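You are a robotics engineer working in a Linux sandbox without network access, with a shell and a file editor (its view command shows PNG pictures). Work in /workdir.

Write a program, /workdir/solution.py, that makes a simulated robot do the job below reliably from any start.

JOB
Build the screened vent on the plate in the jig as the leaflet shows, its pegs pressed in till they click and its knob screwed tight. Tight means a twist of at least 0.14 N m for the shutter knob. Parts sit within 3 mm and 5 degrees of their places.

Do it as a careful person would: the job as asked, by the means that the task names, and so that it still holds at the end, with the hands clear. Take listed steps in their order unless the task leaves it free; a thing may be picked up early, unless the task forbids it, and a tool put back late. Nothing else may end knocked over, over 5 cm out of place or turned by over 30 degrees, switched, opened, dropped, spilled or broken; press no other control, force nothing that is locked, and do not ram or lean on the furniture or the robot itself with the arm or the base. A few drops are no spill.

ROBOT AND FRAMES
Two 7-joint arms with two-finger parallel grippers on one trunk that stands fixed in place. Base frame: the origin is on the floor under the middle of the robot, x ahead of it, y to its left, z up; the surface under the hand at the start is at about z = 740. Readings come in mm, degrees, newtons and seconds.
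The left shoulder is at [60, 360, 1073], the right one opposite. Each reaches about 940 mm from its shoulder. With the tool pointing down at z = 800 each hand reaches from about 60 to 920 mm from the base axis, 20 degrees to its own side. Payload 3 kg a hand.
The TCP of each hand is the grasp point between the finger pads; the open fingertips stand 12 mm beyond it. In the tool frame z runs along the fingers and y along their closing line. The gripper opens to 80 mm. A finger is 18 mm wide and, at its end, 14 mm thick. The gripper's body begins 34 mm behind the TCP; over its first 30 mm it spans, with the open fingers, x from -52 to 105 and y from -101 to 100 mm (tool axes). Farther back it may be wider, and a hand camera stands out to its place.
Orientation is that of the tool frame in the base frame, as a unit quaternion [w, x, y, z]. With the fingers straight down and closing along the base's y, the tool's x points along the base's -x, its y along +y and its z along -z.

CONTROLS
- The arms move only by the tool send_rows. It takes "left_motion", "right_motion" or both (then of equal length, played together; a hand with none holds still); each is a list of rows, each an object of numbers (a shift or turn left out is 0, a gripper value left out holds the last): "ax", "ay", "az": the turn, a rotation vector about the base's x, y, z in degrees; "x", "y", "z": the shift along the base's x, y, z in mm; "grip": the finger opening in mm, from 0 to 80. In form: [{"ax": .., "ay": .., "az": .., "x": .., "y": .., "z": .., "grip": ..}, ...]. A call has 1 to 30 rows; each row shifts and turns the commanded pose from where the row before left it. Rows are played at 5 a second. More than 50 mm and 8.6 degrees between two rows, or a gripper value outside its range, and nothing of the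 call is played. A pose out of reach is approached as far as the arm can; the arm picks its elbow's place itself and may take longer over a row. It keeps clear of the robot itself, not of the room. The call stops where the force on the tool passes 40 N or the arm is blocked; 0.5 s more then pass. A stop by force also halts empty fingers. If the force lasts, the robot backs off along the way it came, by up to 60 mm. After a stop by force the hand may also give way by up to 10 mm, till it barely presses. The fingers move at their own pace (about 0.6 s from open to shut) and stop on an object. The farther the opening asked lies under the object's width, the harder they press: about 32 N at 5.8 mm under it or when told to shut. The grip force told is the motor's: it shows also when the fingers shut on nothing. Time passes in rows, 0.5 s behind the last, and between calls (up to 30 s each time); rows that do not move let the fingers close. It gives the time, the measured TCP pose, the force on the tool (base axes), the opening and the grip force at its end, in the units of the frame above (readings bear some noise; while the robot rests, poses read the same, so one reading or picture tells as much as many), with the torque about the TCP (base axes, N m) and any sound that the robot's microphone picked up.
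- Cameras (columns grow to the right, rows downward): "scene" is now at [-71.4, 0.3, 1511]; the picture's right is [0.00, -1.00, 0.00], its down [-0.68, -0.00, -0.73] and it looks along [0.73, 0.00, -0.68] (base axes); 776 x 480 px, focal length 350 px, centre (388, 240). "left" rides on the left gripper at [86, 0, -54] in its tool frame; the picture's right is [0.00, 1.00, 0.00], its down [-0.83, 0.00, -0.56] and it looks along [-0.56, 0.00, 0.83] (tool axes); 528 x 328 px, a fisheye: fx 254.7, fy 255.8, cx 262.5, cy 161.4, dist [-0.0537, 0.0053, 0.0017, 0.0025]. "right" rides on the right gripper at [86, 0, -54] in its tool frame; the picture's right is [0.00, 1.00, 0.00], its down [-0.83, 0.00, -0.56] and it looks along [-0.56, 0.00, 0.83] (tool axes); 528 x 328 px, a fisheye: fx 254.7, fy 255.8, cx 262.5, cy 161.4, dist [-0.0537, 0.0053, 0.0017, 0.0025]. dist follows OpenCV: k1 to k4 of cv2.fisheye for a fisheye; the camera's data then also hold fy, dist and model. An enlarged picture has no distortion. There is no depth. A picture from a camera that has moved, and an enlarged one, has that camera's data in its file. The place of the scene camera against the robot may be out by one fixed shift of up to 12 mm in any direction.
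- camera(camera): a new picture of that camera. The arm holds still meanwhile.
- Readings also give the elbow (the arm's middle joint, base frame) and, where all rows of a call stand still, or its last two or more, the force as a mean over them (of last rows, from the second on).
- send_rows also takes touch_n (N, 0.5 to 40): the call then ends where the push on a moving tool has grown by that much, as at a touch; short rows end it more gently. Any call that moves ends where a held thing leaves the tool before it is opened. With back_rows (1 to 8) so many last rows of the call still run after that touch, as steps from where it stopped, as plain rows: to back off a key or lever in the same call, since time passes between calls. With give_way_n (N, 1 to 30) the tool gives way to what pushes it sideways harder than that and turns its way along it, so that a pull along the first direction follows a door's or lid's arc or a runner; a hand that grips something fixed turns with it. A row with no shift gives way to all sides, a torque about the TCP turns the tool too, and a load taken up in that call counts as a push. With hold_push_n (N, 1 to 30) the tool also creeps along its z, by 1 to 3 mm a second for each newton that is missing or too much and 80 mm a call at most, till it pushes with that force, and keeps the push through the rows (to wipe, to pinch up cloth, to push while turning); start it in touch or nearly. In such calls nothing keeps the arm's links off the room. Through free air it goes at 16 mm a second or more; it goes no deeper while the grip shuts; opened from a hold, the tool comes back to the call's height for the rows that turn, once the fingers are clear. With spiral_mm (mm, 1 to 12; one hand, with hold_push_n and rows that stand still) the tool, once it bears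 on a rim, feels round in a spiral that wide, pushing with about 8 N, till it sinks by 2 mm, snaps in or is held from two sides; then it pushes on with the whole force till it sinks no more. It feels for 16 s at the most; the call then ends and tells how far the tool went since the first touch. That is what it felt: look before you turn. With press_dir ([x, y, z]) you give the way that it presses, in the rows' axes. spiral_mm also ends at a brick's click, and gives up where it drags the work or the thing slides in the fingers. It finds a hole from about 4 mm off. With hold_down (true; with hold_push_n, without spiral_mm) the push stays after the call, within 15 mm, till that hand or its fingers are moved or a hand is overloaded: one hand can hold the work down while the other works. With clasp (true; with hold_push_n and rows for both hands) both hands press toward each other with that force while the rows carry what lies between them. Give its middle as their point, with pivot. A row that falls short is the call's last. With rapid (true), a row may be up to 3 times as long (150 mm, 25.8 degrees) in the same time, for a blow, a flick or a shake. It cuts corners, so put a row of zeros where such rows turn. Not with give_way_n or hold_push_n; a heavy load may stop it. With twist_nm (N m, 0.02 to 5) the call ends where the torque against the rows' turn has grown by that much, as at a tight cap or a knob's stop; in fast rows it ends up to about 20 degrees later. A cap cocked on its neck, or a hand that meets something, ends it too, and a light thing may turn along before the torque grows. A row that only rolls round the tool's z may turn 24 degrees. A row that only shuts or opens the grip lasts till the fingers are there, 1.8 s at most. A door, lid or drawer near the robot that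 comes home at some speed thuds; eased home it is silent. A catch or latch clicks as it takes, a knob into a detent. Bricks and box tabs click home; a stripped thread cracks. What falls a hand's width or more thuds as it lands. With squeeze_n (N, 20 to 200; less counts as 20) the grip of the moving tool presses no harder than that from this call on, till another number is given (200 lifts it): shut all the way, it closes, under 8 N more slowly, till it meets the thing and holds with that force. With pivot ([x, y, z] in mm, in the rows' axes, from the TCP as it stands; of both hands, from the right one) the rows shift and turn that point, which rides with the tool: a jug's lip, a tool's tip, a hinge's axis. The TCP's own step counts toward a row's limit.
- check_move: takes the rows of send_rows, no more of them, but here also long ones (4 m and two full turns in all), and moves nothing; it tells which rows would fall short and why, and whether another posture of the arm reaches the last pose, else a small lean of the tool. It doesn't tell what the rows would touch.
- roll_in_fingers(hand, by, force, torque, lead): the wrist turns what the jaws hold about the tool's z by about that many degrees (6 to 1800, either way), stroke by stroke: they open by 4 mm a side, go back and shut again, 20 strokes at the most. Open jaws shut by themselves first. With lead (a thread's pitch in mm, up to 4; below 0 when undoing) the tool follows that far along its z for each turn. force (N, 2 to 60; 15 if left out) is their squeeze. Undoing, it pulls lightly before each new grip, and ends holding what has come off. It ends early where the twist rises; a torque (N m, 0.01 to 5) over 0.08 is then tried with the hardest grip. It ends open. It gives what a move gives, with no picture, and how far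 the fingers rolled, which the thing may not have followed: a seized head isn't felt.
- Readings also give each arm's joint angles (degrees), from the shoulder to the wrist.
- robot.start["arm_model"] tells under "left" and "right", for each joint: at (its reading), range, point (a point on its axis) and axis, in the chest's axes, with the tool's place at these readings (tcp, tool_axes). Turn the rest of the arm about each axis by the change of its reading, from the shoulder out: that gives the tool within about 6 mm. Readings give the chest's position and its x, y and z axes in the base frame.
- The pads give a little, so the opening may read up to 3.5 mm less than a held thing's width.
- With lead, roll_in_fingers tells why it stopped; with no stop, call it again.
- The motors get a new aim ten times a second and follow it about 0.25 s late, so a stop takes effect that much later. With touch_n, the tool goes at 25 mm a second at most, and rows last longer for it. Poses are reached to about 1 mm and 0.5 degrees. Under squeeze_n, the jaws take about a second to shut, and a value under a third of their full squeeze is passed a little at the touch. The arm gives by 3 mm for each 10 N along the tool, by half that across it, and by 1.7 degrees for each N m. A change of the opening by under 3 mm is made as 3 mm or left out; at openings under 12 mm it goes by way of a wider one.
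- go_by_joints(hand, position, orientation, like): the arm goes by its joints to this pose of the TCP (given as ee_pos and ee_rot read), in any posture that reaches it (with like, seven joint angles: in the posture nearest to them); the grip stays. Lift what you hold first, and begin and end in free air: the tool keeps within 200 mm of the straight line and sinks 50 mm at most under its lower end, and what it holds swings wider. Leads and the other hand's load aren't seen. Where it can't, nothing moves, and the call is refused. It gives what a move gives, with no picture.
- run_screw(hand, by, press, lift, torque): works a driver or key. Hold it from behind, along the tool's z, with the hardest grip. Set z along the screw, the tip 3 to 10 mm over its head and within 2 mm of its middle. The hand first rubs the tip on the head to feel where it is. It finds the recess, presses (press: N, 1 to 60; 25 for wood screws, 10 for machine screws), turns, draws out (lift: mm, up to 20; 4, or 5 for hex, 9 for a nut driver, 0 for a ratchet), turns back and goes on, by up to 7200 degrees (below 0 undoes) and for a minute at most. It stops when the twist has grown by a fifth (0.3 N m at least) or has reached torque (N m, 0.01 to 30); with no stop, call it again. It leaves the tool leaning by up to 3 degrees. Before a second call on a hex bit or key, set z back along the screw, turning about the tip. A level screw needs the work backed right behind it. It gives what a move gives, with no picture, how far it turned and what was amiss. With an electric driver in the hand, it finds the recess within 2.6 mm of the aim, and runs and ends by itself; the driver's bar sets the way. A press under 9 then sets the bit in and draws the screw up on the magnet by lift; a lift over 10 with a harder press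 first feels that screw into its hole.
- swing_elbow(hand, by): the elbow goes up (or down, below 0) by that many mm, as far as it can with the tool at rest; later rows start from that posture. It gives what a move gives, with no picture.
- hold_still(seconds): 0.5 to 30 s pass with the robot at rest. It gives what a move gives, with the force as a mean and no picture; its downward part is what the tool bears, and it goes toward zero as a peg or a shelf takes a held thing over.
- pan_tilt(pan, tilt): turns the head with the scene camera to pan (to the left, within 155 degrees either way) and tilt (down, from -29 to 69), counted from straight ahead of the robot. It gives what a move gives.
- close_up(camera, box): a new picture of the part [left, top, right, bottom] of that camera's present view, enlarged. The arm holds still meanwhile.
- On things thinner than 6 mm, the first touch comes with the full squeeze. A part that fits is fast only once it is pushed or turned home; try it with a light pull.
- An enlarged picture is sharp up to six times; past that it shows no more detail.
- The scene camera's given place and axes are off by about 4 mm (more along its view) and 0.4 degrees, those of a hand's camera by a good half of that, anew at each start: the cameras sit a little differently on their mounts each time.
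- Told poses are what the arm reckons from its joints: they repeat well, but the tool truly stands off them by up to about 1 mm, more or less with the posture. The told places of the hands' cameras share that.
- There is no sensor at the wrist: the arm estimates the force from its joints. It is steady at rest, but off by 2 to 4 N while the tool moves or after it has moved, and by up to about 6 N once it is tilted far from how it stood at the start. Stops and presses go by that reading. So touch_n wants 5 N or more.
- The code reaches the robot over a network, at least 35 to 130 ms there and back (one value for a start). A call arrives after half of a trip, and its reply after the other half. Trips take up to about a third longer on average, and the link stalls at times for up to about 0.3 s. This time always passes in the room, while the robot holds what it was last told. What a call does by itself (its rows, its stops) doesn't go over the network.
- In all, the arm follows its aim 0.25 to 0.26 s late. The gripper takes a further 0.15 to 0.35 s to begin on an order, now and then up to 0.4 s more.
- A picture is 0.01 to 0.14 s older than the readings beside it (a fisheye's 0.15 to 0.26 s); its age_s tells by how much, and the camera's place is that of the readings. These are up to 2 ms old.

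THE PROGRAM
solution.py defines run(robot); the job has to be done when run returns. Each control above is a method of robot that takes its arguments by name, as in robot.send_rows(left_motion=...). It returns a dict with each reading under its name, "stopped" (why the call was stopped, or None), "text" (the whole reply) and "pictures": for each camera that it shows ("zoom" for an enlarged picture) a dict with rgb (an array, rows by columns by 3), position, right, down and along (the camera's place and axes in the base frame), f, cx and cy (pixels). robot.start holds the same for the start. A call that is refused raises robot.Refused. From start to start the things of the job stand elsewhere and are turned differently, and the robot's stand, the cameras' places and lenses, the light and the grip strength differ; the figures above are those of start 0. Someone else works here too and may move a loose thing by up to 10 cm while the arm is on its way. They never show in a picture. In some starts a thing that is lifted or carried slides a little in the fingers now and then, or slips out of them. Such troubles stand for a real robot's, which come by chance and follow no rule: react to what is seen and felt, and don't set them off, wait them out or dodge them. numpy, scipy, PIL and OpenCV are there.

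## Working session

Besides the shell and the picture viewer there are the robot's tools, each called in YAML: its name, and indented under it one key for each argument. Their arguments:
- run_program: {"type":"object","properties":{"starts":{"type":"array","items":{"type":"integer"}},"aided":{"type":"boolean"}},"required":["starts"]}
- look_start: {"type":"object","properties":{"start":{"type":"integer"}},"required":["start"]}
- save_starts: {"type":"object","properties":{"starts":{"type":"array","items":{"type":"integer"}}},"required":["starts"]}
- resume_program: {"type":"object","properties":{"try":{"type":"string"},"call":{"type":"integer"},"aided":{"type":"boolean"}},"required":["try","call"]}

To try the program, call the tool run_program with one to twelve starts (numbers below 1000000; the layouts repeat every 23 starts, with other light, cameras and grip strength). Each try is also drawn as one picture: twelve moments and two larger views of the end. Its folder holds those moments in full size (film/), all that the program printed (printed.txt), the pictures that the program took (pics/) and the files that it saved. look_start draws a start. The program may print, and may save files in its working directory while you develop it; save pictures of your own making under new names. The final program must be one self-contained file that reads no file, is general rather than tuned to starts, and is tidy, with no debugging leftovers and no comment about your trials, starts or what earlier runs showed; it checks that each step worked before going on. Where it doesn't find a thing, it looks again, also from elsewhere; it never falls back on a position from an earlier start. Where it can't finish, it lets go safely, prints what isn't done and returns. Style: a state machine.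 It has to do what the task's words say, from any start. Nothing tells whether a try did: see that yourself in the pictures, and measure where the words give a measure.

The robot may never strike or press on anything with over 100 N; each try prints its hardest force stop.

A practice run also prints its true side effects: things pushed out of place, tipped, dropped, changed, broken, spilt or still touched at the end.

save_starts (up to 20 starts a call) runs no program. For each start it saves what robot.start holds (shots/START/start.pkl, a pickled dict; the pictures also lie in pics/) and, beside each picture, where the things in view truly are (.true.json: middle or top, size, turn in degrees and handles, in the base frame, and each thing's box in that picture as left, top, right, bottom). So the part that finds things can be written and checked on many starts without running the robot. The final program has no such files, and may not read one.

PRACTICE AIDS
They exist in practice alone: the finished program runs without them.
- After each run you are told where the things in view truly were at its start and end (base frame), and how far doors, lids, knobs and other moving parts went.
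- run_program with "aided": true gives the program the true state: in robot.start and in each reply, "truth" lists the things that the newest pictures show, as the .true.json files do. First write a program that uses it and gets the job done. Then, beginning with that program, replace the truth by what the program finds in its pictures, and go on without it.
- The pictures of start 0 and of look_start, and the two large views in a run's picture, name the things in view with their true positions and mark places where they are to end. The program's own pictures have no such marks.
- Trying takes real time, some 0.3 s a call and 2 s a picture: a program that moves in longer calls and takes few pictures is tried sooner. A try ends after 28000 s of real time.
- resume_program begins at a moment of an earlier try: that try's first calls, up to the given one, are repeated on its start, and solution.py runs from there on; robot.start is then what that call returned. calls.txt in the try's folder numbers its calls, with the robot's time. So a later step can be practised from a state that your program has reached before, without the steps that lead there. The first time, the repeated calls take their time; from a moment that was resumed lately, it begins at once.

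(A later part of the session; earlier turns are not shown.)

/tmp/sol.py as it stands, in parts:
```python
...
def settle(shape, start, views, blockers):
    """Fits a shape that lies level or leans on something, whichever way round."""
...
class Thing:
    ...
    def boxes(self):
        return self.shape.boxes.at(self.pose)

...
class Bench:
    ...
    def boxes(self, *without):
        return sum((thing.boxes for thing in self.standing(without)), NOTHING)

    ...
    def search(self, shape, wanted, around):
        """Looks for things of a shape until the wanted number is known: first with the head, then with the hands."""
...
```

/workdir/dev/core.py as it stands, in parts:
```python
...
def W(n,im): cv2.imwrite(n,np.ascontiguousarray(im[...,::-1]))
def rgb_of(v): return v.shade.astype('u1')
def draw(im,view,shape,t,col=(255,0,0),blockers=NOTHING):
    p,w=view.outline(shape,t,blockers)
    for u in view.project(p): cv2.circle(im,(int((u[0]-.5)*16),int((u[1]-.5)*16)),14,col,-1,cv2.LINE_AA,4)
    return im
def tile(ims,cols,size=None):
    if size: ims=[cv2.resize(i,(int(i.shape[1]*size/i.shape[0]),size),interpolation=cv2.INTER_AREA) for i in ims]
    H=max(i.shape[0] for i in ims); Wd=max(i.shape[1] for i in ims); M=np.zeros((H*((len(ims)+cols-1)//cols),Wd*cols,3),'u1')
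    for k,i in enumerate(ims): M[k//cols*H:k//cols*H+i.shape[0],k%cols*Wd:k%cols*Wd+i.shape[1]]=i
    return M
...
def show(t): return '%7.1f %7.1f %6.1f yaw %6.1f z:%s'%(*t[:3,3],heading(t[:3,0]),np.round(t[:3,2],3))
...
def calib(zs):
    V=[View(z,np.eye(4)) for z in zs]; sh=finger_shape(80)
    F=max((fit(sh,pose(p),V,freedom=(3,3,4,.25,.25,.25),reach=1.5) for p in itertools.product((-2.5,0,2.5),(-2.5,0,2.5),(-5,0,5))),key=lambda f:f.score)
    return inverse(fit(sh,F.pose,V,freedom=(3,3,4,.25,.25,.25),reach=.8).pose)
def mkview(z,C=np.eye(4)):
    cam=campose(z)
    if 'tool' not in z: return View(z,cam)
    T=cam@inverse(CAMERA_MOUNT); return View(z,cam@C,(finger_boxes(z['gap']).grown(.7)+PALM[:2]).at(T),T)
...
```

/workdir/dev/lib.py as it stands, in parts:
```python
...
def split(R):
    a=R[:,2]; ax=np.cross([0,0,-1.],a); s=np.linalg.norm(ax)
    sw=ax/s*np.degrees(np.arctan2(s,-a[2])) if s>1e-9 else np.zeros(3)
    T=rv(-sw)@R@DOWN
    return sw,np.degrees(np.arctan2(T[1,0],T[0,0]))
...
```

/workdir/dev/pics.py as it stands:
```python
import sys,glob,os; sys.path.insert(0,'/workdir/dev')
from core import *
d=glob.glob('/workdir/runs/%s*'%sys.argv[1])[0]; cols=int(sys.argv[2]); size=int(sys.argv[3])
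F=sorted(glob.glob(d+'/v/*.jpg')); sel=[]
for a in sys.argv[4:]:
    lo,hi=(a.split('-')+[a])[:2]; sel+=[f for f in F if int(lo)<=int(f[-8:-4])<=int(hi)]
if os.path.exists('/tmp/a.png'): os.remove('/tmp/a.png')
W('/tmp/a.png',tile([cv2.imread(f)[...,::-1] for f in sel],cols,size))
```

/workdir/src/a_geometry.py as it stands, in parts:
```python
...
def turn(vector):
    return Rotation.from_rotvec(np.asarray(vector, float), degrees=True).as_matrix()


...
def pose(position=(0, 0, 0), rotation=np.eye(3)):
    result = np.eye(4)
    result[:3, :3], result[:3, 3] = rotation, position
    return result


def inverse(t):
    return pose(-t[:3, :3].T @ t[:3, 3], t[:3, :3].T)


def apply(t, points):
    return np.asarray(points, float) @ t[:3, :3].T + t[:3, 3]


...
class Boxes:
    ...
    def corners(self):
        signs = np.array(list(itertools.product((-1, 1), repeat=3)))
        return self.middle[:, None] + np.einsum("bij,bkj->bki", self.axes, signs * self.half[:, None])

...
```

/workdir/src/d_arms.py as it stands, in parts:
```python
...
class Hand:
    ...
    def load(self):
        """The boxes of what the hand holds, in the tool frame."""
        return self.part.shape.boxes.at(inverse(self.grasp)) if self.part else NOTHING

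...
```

```bash
cd /workdir && python - <<'EOF'
import glob,pickle
p=None
for f in sorted(glob.glob('runs/033_start19/v/*.pkl')):
    d=pickle.load(open(f,'rb'))
    for x in d['truth'] or []:
        if 'slotted' in x['name'] and x['centre']!=p and int(f[-8:-4])>220: p=x['centre']; print(f[-8:-4],p)
EOF
W=190 dev/lg 033_start19 262 272 | cut -c1-200;  W=200 dev/lg 033_start14 249 400 | grep -v -E "^ *[0-9]* *> .*touch_n|= False|sweep|search" | head -50; python dev/pics.py 033_start14 5 300 259-266 276-295
```

```text
0221 [809.0, -33.0, 779.0]
0236 [809.0, -30.0, 779.0]
0243 [811.0, -30.0, 779.0]
0301 [810.0, -30.0, 779.0]
0447 [809.0, -50.0, 779.0]
0481 [809.0, -49.0, 779.0]
0521 [810.0, -49.0, 779.0]
0724 [811.0, -49.0, 779.0]
 0 STATE SURVEY
 262 held Fit 0.65/0.72 <771.7 -30.2 781.7 y-269.6 z[-0.01, -0.0, 1.0]> moved <0.0 -0.1 0.1 y0.0 z[0.0, 0.01, 1.0]>
 262 = see_thing Fit 0.59/0.68 <810.1 -30.4 767.9 y0.0> 
 262 lack [-0.11 -0.25 0.19] [0.88 0.38 0.41]
 263 > right 4 {'touch_n': 10} [772.2, -50.5, 805.2] F [-1.1, 0.6, -1.3] T [0.06, -0.15, 0.05] gap 35.1 
 264 > right 16 {'touch_n': 6} [772.2, -50.8, 792.3] F [0.4, -1.1, 0.3] T [0.15, 0.16, -0.08] gap 35.1 stopped in row 13 (right hand): the force on the tool changed by as much as was asked; 
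 264 height 1.0
 265 > right 6 {'touch_n': 6} [770.7, -51.2, 792.3] F [0.8, 0.4, -1.8] T [-0.07, -0.01, -0.02] gap 35.1 stopped in row 6 (right hand): the force on the tool changed by as much as was asked; 
 265 let_go right 45.00
 267 STATE NEAR_GUIDE
 272 holds Fit 0.68/0.69 <769.9 -31.4 767.7 y90.0> [0.5 0.2 0.6] plate [-0.1 1. -0.9] [770.0, -30.0, 777.0] yaw90.0 tilt0 [768.0, 786.0]
 272 STATE PEGS
 272 = plan_direct Plan inf left g<-5.8 0.0 2.5 y-180.0 z[0.87, 0.0, -0.5]> op22 goal<852.8 -117.6 808.0 y-0.0> 
 272 = plan_direct Plan 0.9 right g<-5.8 0.0 2.5 y-180.0 z[0.87, 0.0, -0.5]> op26 goal<852.8 -117.6 808.0 y60.0> 
 272 = plan_direct Plan inf left g<-5.8 0.0 2.5 y-180.0 z[0.87, 0.0, -0.5]> op22 goal<852.8 -117.6 808.0 y-0.0> 
 272 = plan_direct Plan inf left g<-5.8 0.0 2.5 y-180.0 z[0.87, 0.0, -0.5]> op22 goal<852.8 -117.6 808.0 y-0.0> 
 0 STATE SURVEY
 249 holds Fit 0.74/0.75 <809.5 -31.3 767.7 y-269.6> [1.4 0.7 0.1] plate [ 0. -0.2 -0.2] [809.0, -30.0, 779.0] yaw-90.0 tilt0 [768.0, 790.0]
 249 STATE CLEAR
 258 adopt peg <568.7 114.7 748.0 y-171.2 z[-0.97, -0.15, 0.17]>
 262 adopt peg <815.2 154.3 748.0 y-185.5 z[-0.99, 0.1, 0.11]>
 266 seen Fit 0.38/0.43 <839.7 147.9 765.7 y-90.4 z[-0.01, -0.98, 0.18]> both Fit 0.19/0.19 <841.0 148.8 769.2 y-91.2 z[-0.02, -0.99, 0.14]> [680.0, 266.0, 747.0] yaw80.0 tilt82 [734.0, 759.0]
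 266 adopt peg <767.7 310.6 748.0 y-265.7 z[-0.07, 0.97, 0.23]>
 268 adopt peg <708.3 -143.6 748.0 y-227.2 z[-0.66, 0.71, 0.23]>
 275 adopt peg <682.5 -87.3 777.1 y-88.0 z[0.04, -0.86, 0.5]>
 289 adopt peg <695.0 253.2 758.3 y-43.8 z[0.64, -0.62, 0.45]>
 301 adopt peg <604.3 133.8 764.0 y22.4 z[0.92, 0.38, 0.14]>
 305 seen Fit 0.57/0.62 <602.1 129.2 754.8 y17.4 z[0.94, 0.29, 0.19]> both Fit 0.57/0.61 <600.5 129.4 750.1 y18.9 z[0.92, 0.31, 0.24]> [584.0, 124.0, 747.0] yaw143.0 tilt82 [734.0, 759.0]
 313 adopt peg <692.7 258.8 752.7 y-45.4 z[0.7, -0.71, 0.1]>
 325 > go_by_joints left 0 {'hand': 'left', 'position': [380.0, 540.0, 980.0], 'like': [0, 0, 0, 130, 0, 50, 0], 'orientation': [0.0, 0.0, 1.0, 0.0]} [380.2, 540.2, 979.5] F [-2.3, -1.0, 0.0] T [0.13,
 357 TROUBLE a peg was not found
 357 STATE CLEAR
 366 adopt peg <568.7 114.8 748.0 y-171.1 z[-0.97, -0.15, 0.17]>
 366 adopt peg <815.3 154.3 748.0 y-185.4 z[-0.99, 0.09, 0.11]>
 368 adopt peg <767.7 310.7 748.0 y-265.8 z[-0.07, 0.97, 0.23]>
 370 adopt peg <708.0 -143.7 748.0 y-227.3 z[-0.67, 0.72, 0.2]>
 375 seen Fit 0.52/0.54 <707.3 -142.7 747.7 y-219.1 z[-0.72, 0.58, -0.37]> both Fit 0.58/0.59 <707.7 -143.0 748.9 y-218.9 z[-0.72, 0.58, -0.39]> [718.0, -151.0, 754.0] yaw-174.0 tilt113 [736.0, 772.0]
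 379 seen Fit 0.52/0.54 <707.6 -142.7 747.6 y-218.8 z[-0.72, 0.58, -0.38]> both Fit 0.58/0.59 <707.8 -142.9 748.1 y-218.7 z[-0.72, 0.58, -0.39]> [718.0, -151.0, 754.0] yaw-174.0 tilt113 [736.0, 772.0]
 379 tight 5.1
 379 = plan_by_stages Plan 7.7 right g<-9.0 0.6 -21.9 y-188.0 z[0.98, -0.09, 0.15]> op23 goal<480.0 -55.0 749.7 y-90.0 z[0.0, -0.92, -0.39]> 
 379 pick peg<707.8 -142.9 748.1 y-218.6 z[-0.72, 0.58, -0.39]> Plan 7.7 right g<-9.0 0.6 -21.9 y-188.0 z[0.98, -0.09, 0.15]> op23 goal<480.0 -55.0 749.7 y-90.0 z[0.0, -0.92, -0.39]>
 381 = see_thing Fit 0.60/0.65 <708.7 -142.8 749.1 y-218.6 z[-0.72, 0.57, -0.39]> 
 384 TROUBLE the fingers met something beside the peg
 386 STATE CLEAR
 391 seen Fit 0.53/0.55 <707.2 -142.6 747.0 y-219.1 z[-0.72, 0.58, -0.37]> both Fit 0.54/0.56 <707.9 -143.1 748.9 y-218.9 z[-0.72, 0.58, -0.39]> [718.0, -151.0, 754.0] yaw-174.0 tilt113 [736.0, 772.0]
 391 tight 3.8
 391 = plan_by_stages Plan 6.4 right g<-7.6 2.2 -17.7 y-235.2 z[0.92, -0.25, 0.31]> op51 goal<480.0 0.0 749.7 y90.0 z[0.0, 0.92, -0.39]> 
 391 pick peg<707.9 -143.1 748.9 y-218.7 z[-0.72, 0.58, -0.39]> Plan 6.4 right g<-7.6 2.2 -17.7 y-235.2 z[0.92, -0.25, 0.31]> op51 goal<480.0 0.0 749.7 y90.0 z[0.0, 0.92, -0.39]>
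 393 = see_thing Fit 0.59/0.64 <708.4 -142.5 749.4 y-218.3 z[-0.72, 0.57, -0.39]> 
 397 TROUBLE the fingers missed the peg
 399 STATE CLEAR
```

View /tmp/a.png

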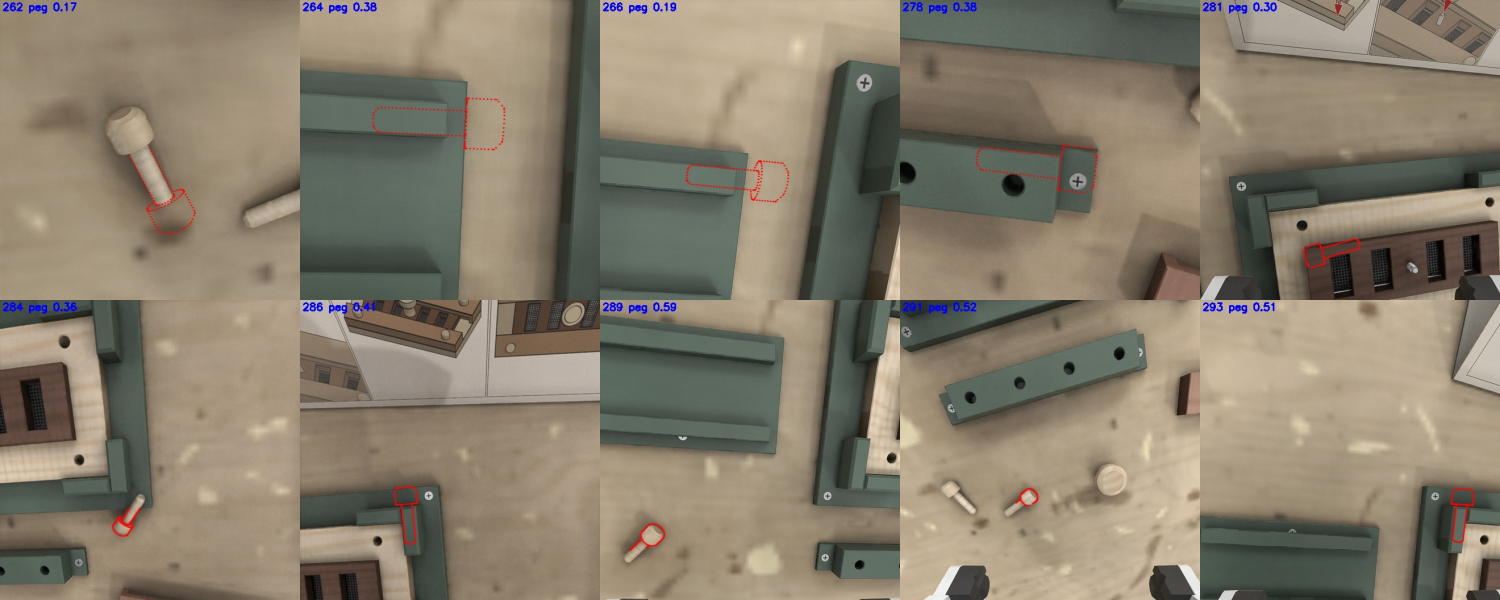

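```bash
cd /workdir && W=200 dev/lg 033_start14 381 398 | grep ">" | cut -c1-150; echo; W=210 dev/lg 033_start19 399 507 | grep -v -E "= False|sweep|search|plan_direct|tight|> .*touch_n': (12|9)" | head -50;
```

```text
 381 = see_thing Fit 0.60/0.65 <708.7 -142.8 749.1 y-218.6 z[-0.72, 0.57, -0.39]> 
 383 > right 6 {'touch_n': 12} [720.4, -153.3, 784.7] F [0.2, 2.0, 0.2] T [-0.14, 0.13, 0.05] gap 23.4 stopped in row 5 (right hand): the force on the
 384 > right 11 {'touch_n': 9} [720.5, -153.0, 784.7] F [0.0, 0.3, 0.5] T [-0.01, 0.1, 0.11] gap 23.1 stopped in row 4 (right hand): the force on the 
 391 seen Fit 0.53/0.55 <707.2 -142.6 747.0 y-219.1 z[-0.72, 0.58, -0.37]> both Fit 0.54/0.56 <707.9 -143.1 748.9 y-218.9 z[-0.72, 0.58, -0.39]> [718.
 391 = plan_by_stages Plan 6.4 right g<-7.6 2.2 -17.7 y-235.2 z[0.92, -0.25, 0.31]> op51 goal<480.0 0.0 749.7 y90.0 z[0.0, 0.92, -0.39]> 
 391 pick peg<707.9 -143.1 748.9 y-218.7 z[-0.72, 0.58, -0.39]> Plan 6.4 right g<-7.6 2.2 -17.7 y-235.2 z[0.92, -0.25, 0.31]> op51 goal<480.0 0.0 749.
 393 = see_thing Fit 0.59/0.64 <708.4 -142.5 749.4 y-218.3 z[-0.72, 0.57, -0.39]> 
 395 > right 6 {'touch_n': 12} [716.7, -152.4, 775.7] F [0.4, 1.1, -0.8] T [-0.16, -0.05, -0.09] gap 51.0 
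 396 > right 8 {'touch_n': 9} [716.9, -152.8, 763.6] F [0.1, 1.9, 0.9] T [-0.08, -0.02, 0.04] gap 51.0 

 0 STATE SURVEY
 399 STATE PEGS
 406 holds Fit 0.09/0.10 <764.8 -113.1 795.3 y0.0> [1.5 2.7 4.3] plate [-0.4 1.8 -1. ] [813.0, -76.0, 782.0] yaw176.0 tilt96 [771.0, 794.0]
 417 adopt peg <815.8 152.1 748.0 y-186.1 z[-0.99, 0.1, 0.11]>
 420 adopt peg <651.1 -107.1 748.0 y-92.2 z[-0.04, -0.99, 0.1]>
 423 adopt peg <758.6 307.2 748.0 y89.9 z[0.0, 0.98, 0.18]>
 426 adopt peg <615.0 582.4 748.0 y-89.5 z[0.01, -0.98, 0.19]>
 431 adopt peg <818.3 -91.2 782.5 y-66.1 z[0.4, -0.91, -0.05]>
 435 seen Fit 0.66/0.71 <818.9 -90.4 784.2 y-65.0 z[0.42, -0.91, -0.04]> both Fit 0.66/0.73 <819.0 -90.0 781.8 y-64.8 z[0.42, -0.9, -0.09]> [813.0, -76.0, 782.0] yaw176.0 tilt96 [771.0, 794.0]
 435 plan_push peg<819.0 -90.0 781.8 y-64.8 z[0.42, -0.9, -0.09]>
 435 push peg<819.0 -90.0 781.8 y-64.8 z[0.42, -0.9, -0.09]> Plan 1.9 right g<818.2 -40.2 798.2 y0.0 z[0.21, 0.0, -0.98]> op0 goal<818.2 -167.2 798.2 y0.0 z[0.21, 0.0, -0.98]>
 437 = see_thing Fit 0.67/0.72 <818.5 -89.7 781.8 y-65.6 z[0.41, -0.91, -0.09]> 
 440 > right 10 {'touch_n': 8} [818.4, -40.4, 798.8] F [0.3, 0.6, 2.5] T [-0.12, -0.16, 0.15] gap 0.0 
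 440 pushing from <818.4 -40.4 798.8 y-0.2 z[0.21, -0.0, -0.98]> <817.8 -39.9 798.2 y0.0 z[0.21, 0.0, -0.98]>
 449 seen Fit 0.38/0.55 <838.1 -139.3 776.5 y-0.8 z[0.99, -0.01, 0.14]> both Fit 0.36/0.45 <837.8 -139.6 779.0 y-0.9 z[0.99, -0.02, 0.14]> [853.0, -115.0, 777.0] yaw-108.0 tilt0 [756.0, 799.0]
 458 adopt peg <815.6 152.0 748.0 y-186.1 z[-0.99, 0.11, 0.1]>
 460 adopt peg <610.4 582.4 748.0 y-100.9 z[-0.19, -0.96, 0.2]>
 462 adopt peg <758.3 307.8 748.0 y-264.8 z[-0.09, 0.96, 0.25]>
 464 adopt peg <652.7 87.0 748.0 y-169.8 z[-0.97, -0.17, 0.2]>
 469 adopt peg <817.9 -109.7 783.2 y-61.2 z[0.48, -0.88, -0.02]>
 473 seen Fit 0.66/0.73 <818.4 -109.1 781.7 y-60.7 z[0.49, -0.87, -0.02]> both Fit 0.65/0.68 <818.6 -109.7 784.2 y-60.9 z[0.49, -0.87, -0.0]> [812.0, -95.0, 782.0] yaw-160.0 tilt92 [772.0, 793.0]
 473 = plan_by_stages Plan 5.3 right g<-8.1 -3.2 -15.5 y-0.1 z[0.97, 0.25, 0.07]> op51 goal<480.0 -55.0 748.0 y-60.0 z[0.5, -0.87, -0.0]> 
 473 pick peg<818.6 -109.7 784.2 y-60.9 z[0.49, -0.87, -0.0]> Plan 5.3 right g<-8.1 -3.2 -15.5 y-0.1 z[0.97, 0.25, 0.07]> op51 goal<480.0 -55.0 748.0 y-60.0 z[0.5, -0.87, -0.0]>
 475 = see_thing Fit 0.51/0.57 <816.8 -109.7 783.5 y-62.9 z[0.46, -0.89, -0.0]> 
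 481 held Fit 0.40/0.40 <817.4 -109.5 807.5 y-63.3 z[0.45, -0.89, -0.01]> moved <1.0 1.2 0.1 y-0.0>
 481 set_down Plan 5.3 right g<-8.1 -3.2 -15.5 y-0.1 z[0.97, 0.25, 0.07]> op51 goal<480.0 -55.0 748.0 y-60.0 z[0.5, -0.87, -0.0]>
 484 > right 8 {'touch_n': 6} [467.9, -43.6, 759.0] F [-1.2, 0.7, 0.4] T [0.1, -0.16, -0.04] gap 41.3 
 484 let_go right 55.22
 491 seen Fit 0.61/0.68 <478.3 -53.6 746.6 y-58.4 z[0.52, -0.84, 0.14]> both Fit 0.61/0.67 <479.2 -53.1 748.8 y-58.5 z[0.52, -0.84, 0.14]> [472.0, -40.0, 747.0] yaw-113.0 tilt82 [734.0, 759.0]
 491 pick peg<478.9 -53.1 748.0 y-58.6 z[0.52, -0.84, 0.14]> Plan 0.2 right g<-5.8 0.0 3.1 y-180.0 z[0.81, 0.0, -0.59]> op26 goal<766.8 -117.6 808.0 y60.0>
 493 = see_thing Fit 0.58/0.59 <479.1 -51.5 748.4 y-58.3 z[0.52, -0.84, 0.15]> 
 499 held Fit 0.62/0.73 <478.9 -51.1 774.2 y-58.7 z[0.51, -0.84, 0.15]> moved <-0.6 0.1 0.1 y0.0>
 502 held Fit 0.38/0.47 <756.1 -137.2 830.9 y60.2 z[0.0, 0.01, 1.0]> moved <0.0 -0.0 -0.1 y0.0>
 502 = see_thing Fit 0.73/0.82 <769.6 -32.2 768.0 y89.9> 
 503 > right 6 {'touch_n': 8} [763.5, -122.2, 829.1] F [-1.7, -0.2, -1.0] T [0.17, -0.31, -0.19] gap 14.8 
 504 > right 4 {'touch_n': 8} [763.4, -121.5, 829.5] F [-2.1, 0.7, -0.2] T [0.17, -0.17, -0.24] gap 14.8 
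 505 > right 13 {'touch_n': 6} [763.6, -122.1, 810.9] F [-0.4, 2.9, 0.5] T [0.08, -0.02, -0.03] gap 14.8 stopped in row 13 (right hand): the force on the tool changed by as much as was asked; the commanded pose
 505 height -0.2
 505 let_go right
 507 STATE PEGS
```

```bash
cd /workdir && W=210 dev/lg 033_start19 385 399 | grep -v -E "= False|sweep|search|plan_direct|tight" | cut -c1-200| tail -14; ls runs/032_start21/pics | head -12 | tr '\n' ' '; ls runs/032_start21/pics | sed -n '60,110p' | grep png | tr '\n' ' '; cat runs/032_start21/pics/$(ls runs/032_start21/pics | grep json | sed -n 8p); cat > /tmp/w/sc2.py <<'EOF'
import glob,re,collections,numpy as np
D=collections.defaultdict(list)
for f in sorted(glob.glob('/workdir/runs/0[23]*/log.txt')):
    if f.split('/')[3][:3]<'029': continue
    name=None
    for l in open(f):
        m=re.search(r'measure (\w+)<',l)
        if m: name=m[1]
        m=re.search(r'seen Fit ([\d.]+)/.*both Fit ([\d.]+)/\S+ <(\S+) (\S+) .*> (?:\[(\S+), (\S+), \S+\] yaw|None)',l)
        if m and name:
            d=np.hypot(float(m[3])-float(m[5]),float(m[4])-float(m[6])) if m[5] else 99
            D[name,bool(d<(19 if name=='peg' else 8))].append((float(m[2]),float(m[1]),f.split('/')[3][:12]+':'+l.split()[0]))
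for k in sorted(D):
    a=np.array([s[0] for s in D[k]]); print(k,len(a),np.percentile(a,[0,2,10,50,90,100]).round(2), sorted(D[k])[:4] if k[1] else sorted(D[k])[-5:] if k[0] in('peg','knob','guide') else '')
EOF
python /tmp/w/sc2.py
```

```text
 0 STATE SURVEY
 385 = see_thing Fit 0.39/0.38 <478.8 -54.1 748.2 y-30.2 z[0.86, -0.5, 0.14]> 
 387 > left 6 {'touch_n': 12} [481.8, -55.6, 766.4] F [-0.9, -0.7, 3.8] T [0.08, -0.1, 0.12] gap 26.5 
 388 > left 8 {'touch_n': 9} [480.5, -55.3, 755.1] F [-1.0, -1.0, 6.6] T [0.13, -0.01, 0.33] gap 26.3 
 391 held Fit 0.44/0.54 <478.5 -53.8 773.1 y-30.5 z[0.85, -0.5, 0.15]> moved <-0.6 0.1 0.8 y0.0>
 394 held Fit 0.52/0.60 <745.3 -117.9 828.5 y-0.2 z[0.01, -0.0, 1.0]> moved <0.6 0.2 -4.9 y0.0>
 394 = see_thing Fit 0.64/0.61 <770.1 -31.0 768.1 y90.0> 
 395 > left 6 {'touch_n': 8} [760.8, -116.4, 832.8] F [-2.5, -2.3, 1.5] T [0.49, 0.03, 0.15] gap 15.1 
 396 > left 4 {'touch_n': 8} [760.8, -116.6, 833.0] F [-2.5, -2.4, 1.2] T [0.49, -0.08, 0.13] gap 15.1 
 397 > left 13 {'touch_n': 6} [760.4, -116.9, 822.3] F [-0.2, -2.1, 2.4] T [0.29, 0.22, 0.34] gap 15.1 stopped in row 10 (left hand): the force on the tool changed by as much as was asked; the command
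 397 height 7.0
 397 let_go left
 399 STATE PEGS
000_left.json 000_left.png 000_right.json 000_right.png 000_scene.json 000_scene.png 002_zoom.json 002_zoom.png 003_zoom.json 003_zoom.png 006_zoom.json 006_zoom.png 056_zoom.png 057_zoom.png 060_zoom.png 062_zoom.png 065_zoom.png 066_zoom.png 067_zoom.png 068_zoom.png 069_zoom.png 070_zoom.png 071_zoom.png 072_zoom.png 075_zoom.png 077_zoom.png 079_zoom.png 082_zoom.png 084_zoom.png 086_zoom.png 089_zoom.png 091_zoom.png 095_zoom.png 099_zoom.png 1002_zoom.png 1004_zoom.png 1006_zoom.png 1008_zoom.png {"position": [-73.5, 2.1, 1507.5], "right": [0.0237, -0.9997, 0.0], "down": [-0.7089, -0.0168, -0.7051], "along": [0.7049, 0.0167, -0.7091], "f": 582.2, "cx": 375.8, "cy": 217.9, "age_s": 0.031}('guide', False) 27 [0.21 0.22 0.23 0.7  0.8  0.82] [(0.79, 0.75, '029_start9:403'), (0.8, 0.52, '029_start9:389'), (0.8, 0.7, '029_start6:334'), (0.8, 0.73, '029_start6:243'), (0.82, 0.75, '029_start6:260')]
('guide', True) 90 [0.34 0.49 0.52 0.58 0.65 0.7 ] [(0.34, 0.51, '031_start16:36'), (0.44, 0.57, '030_start13:34'), (0.5, 0.49, '031_start16:257'), (0.5, 0.54, '033_start21:34')]
('jig', False) 21 [0.65 0.66 0.69 0.75 0.77 0.8 ] 
('knob', True) 46 [0.34 0.46 0.52 0.63 0.74 0.79] [(0.34, 0.52, '031_start17:499'), (0.47, 0.6, '031_start16:225'), (0.49, 0.56, '031_start17:513'), (0.52, 0.57, '033_start19:681')]
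('peg', False) 17 [0.08 0.12 0.2  0.3  0.39 0.4 ] [(0.38, 0.5, '033_start14:878'), (0.39, 0.36, '033_start14:547'), (0.39, 0.4, '033_start14:991'), (0.4, 0.42, '033_start14:436'), (0.4, 0.43, '033_start14:659')]
('peg', True) 296 [0.31 0.38 0.47 0.58 0.65 0.71] [(0.31, 0.38, '033_start19:528'), (0.32, 0.37, '031_start19:94'), (0.36, 0.36, '033_start19:89'), (0.37, 0.38, '031_start19:409')]
('rack', False) 20 [0.48 0.5  0.54 0.62 0.64 0.66] 
('screen', True) 44 [0.57 0.6  0.7  0.78 0.81 0.82] [(0.57, 0.82, '031_start14:20'), (0.61, 0.72, '031_start16:103'), (0.66, 0.84, '030_start12:20'), (0.67, 0.82, '029_start7:108')]
('shutter', False) 21 [0.38 0.38 0.4  0.7  0.77 0.79] 
('shutter', True) 87 [0.53 0.58 0.6  0.64 0.73 0.76] [(0.53, 0.61, '033_start21:967'), (0.57, 0.62, '033_start19:24'), (0.59, 0.61, '033_start21:506'), (0.59, 0.62, '033_start21:158')]
('stand', False) 20 [0.2  0.33 0.57 0.68 0.7  0.73] 
```

```bash
cd /tmp/w && cat > t5.py <<'EOF'
import sys,json; sys.path.insert(0,'/workdir/dev')
from core import *
d='/workdir/runs/032_start21/pics/'
def pic(n):
    z=json.load(open(d+'%03d_zoom.json'%n)); z['rgb']=cv2.imread(d+'%03d_zoom.png'%n)[...,::-1].copy(); z['tool']=1; z['gap']=80; return z
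C={'l':calib([pic(2),pic(3)]),'r':calib([pic(6),pic(7)])}
ims=[]
for ns in ((120,122),(133,135)):
    V=[mkview(pic(n),C['r']) for n in ns]
    J=fit(JIG,pose((810,-130,768)),V,NOTHING,(3,3,2,0,0,.3)); print('jig',show(J.pose),J.score)
    bl=JIG.screens.at(J.pose)
    for y,z,tl in ((-130,762.5,0),(-134,765,2),(-134,765,-2),(-134,768,0)):
        F=settle(SCREEN,pose((810,y,z),turn(X*tl)@turn(Z*90)),V,bl); print('  ',show(F.pose),round(F.score,2), (apply(inverse(J.pose)@F.pose,SCREEN.boxes.corners()[0])[[0,7]]).round(1).tolist())
    ims+=[draw(rgb_of(v),v,SCREEN,F.pose,blockers=bl) for v in V]
W('/tmp/a.png',tile(ims,2,640))
EOF
python t5.py
```

```text
Traceback (most recent call last):
  File "/tmp/w/t5.py", line 9, in <module>
    V=[mkview(pic(n),C['r']) for n in ns]
              ~~~^^^
  File "/tmp/w/t5.py", line 5, in pic
    z=json.load(open(d+'%03d_zoom.json'%n)); z['rgb']=cv2.imread(d+'%03d_zoom.png'%n)[...,::-1].copy(); z['tool']=1; z['gap']=80; return z
                ~~~~^^^^^^^^^^^^^^^^^^^^^^
FileNotFoundError: [Errno 2] No such file or directory: '/workdir/runs/032_start21/pics/122_zoom.json'
```

View /tmp/a.png

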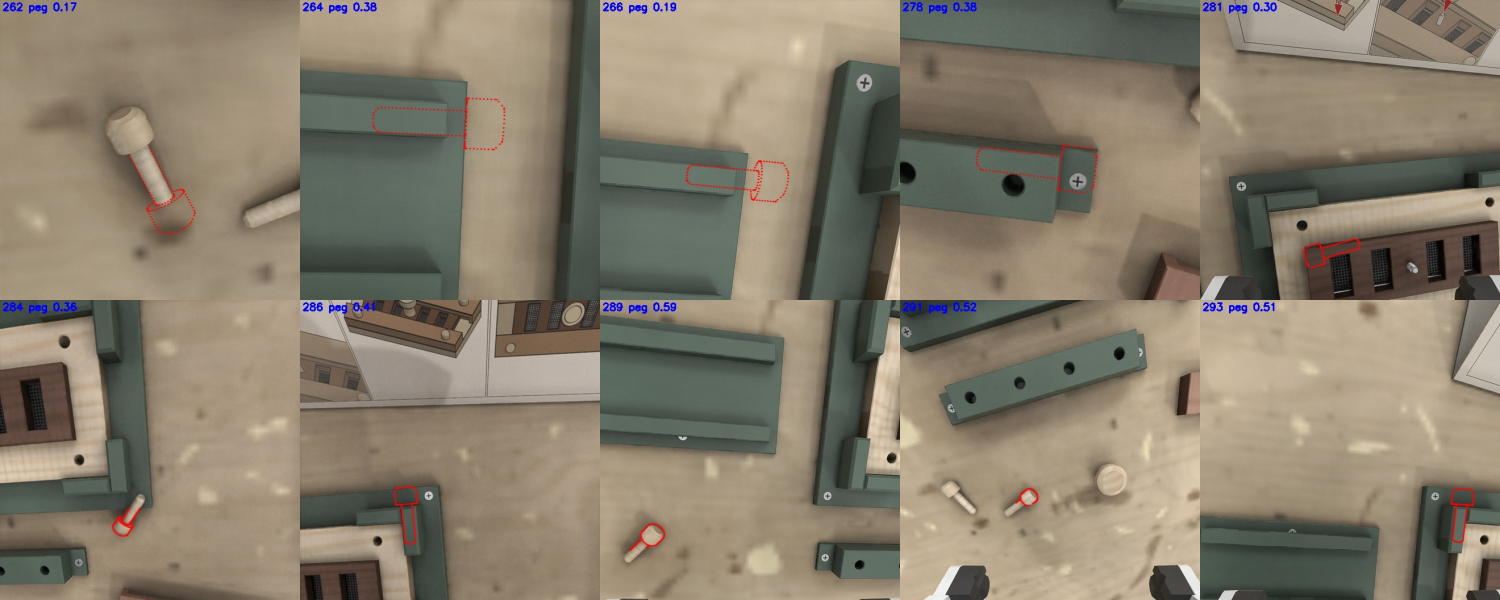

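```bash
cd /workdir/runs/032_start21/pics && python - <<'EOF'
import json,glob
for n in range(84,215):
    try: z=json.load(open('%03d_zoom.json'%n)); print(n,[round(a) for a in z['position']],end='; ')
    except Exception: pass
EOF
sed -n '151,215p' ../calls.txt | awk '{printf "%s:%s ",$1,substr($4,1,1)}'
```

```text
84 [821, -322, 933]; 86 [795, -356, 936]; 89 [699, -235, 926]; 91 [652, -277, 936]; 95 [811, 122, 951]; 99 [795, 159, 948]; 103 [826, 86, 905]; 108 [826, 87, 860]; 114 [826, 87, 884]; 118 [808, -113, 898]; 120 [808, -124, 881]; 130 [812, -168, 990]; 132 [762, -219, 978]; 145 [812, -168, 990]; 147 [762, -220, 979]; 160 [812, -168, 989]; 162 [762, -220, 979]; 166 [799, 276, 975]; 168 [742, 320, 972]; 171 [684, 276, 858]; 177 [683, 276, 838]; 187 [580, 94, 953]; 190 [547, 154, 966]; 194 [552, 158, 856]; 199 [580, 94, 946]; 201 [-74, 2, 1508]; 204 [637, 145, 950]; 206 [596, 204, 969]; 209 [468, 108, 855]; 151:s 152:s 153:s 154:s 155:s 156:s 157:c 158:s 159:c 160:s 161:s 162:s 163:c 164:s 165:s 166:s 167:c 168:s 169:c 170:s 171:c 172:s 173:c 174:s 175:s 176:c 177:s 178:s 179:s 180:s 181:s 182:c 183:s 184:c 185:s 186:c 187:s 188:c 189:s 190:c 191:s 192:s 193:s 194:s 195:s 196:s 197:c 198:s 199:c 200:s 201:c 202:s 203:c 204:s 205:c 206:s 207:s 208:s 209:s 210:s 211:s 212:s 213:s 214:c 215:s 
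```

```bash
cd /tmp/w && sed -i 's/((120,122),(133,135))/((130,132),(145,147),(160,162))/; s/tile(ims,2,640)/tile(ims,2,520)/' t5.py && python t5.py
```

```text
jig   809.0  -129.9  768.2 yaw    0.0 z:[0. 0. 1.] 0.5891566463868058
     808.7  -130.9  766.1 yaw   90.3 z:[-0.  0.  1.] 0.51 [[23.0, -75.8, -2.1], [-23.6, 74.0, 2.9]]
     808.7  -135.7  766.2 yaw   90.3 z:[-0.  0.  1.] 0.59 [[23.0, -80.7, -2.1], [-23.6, 69.1, 2.9]]
     808.7  -135.7  766.2 yaw   90.3 z:[-0.  0.  1.] 0.59 [[23.0, -80.7, -2.1], [-23.6, 69.1, 2.9]]
     808.7  -135.7  766.2 yaw   90.3 z:[-0.  0.  1.] 0.59 [[23.0, -80.7, -2.1], [-23.6, 69.1, 2.9]]
jig   809.2  -129.5  767.9 yaw    0.0 z:[0. 0. 1.] 0.5549623604528099
     808.8  -129.2  765.3 yaw   90.2 z:[0.001 0.026 1.   ] 0.59 [[22.8, -74.5, -0.6], [-23.7, 75.4, 0.5]]
     808.9  -134.1  764.8 yaw   90.3 z:[-0.  0.  1.] 0.61 [[23.1, -79.5, -3.1], [-23.7, 70.3, 1.9]]
     808.9  -134.1  764.8 yaw   90.3 z:[-0.  0.  1.] 0.61 [[23.1, -79.5, -3.1], [-23.7, 70.3, 1.9]]
     808.9  -134.1  764.8 yaw   90.3 z:[-0.  0.  1.] 0.61 [[23.1, -79.5, -3.1], [-23.7, 70.3, 1.9]]
jig   809.6  -130.2  767.9 yaw    0.0 z:[0. 0. 1.] 0.5331523648797045
     809.2  -130.4  764.2 yaw   90.0 z:[-0.007  0.069  0.998] 0.53 [[22.6, -75.0, 1.6], [-23.4, 75.0, -4.1]]
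     809.1  -135.3  765.8 yaw   90.2 z:[-0.  0.  1.] 0.58 [[22.8, -80.0, -2.1], [-23.7, 69.8, 2.9]]
     809.1  -135.3  765.8 yaw   90.2 z:[-0.  0.  1.] 0.58 [[22.8, -80.0, -2.1], [-23.7, 69.8, 2.9]]
     809.1  -135.3  765.8 yaw   90.2 z:[-0.  0.  1.] 0.58 [[22.8, -80.0, -2.1], [-23.7, 69.8, 2.9]]
```

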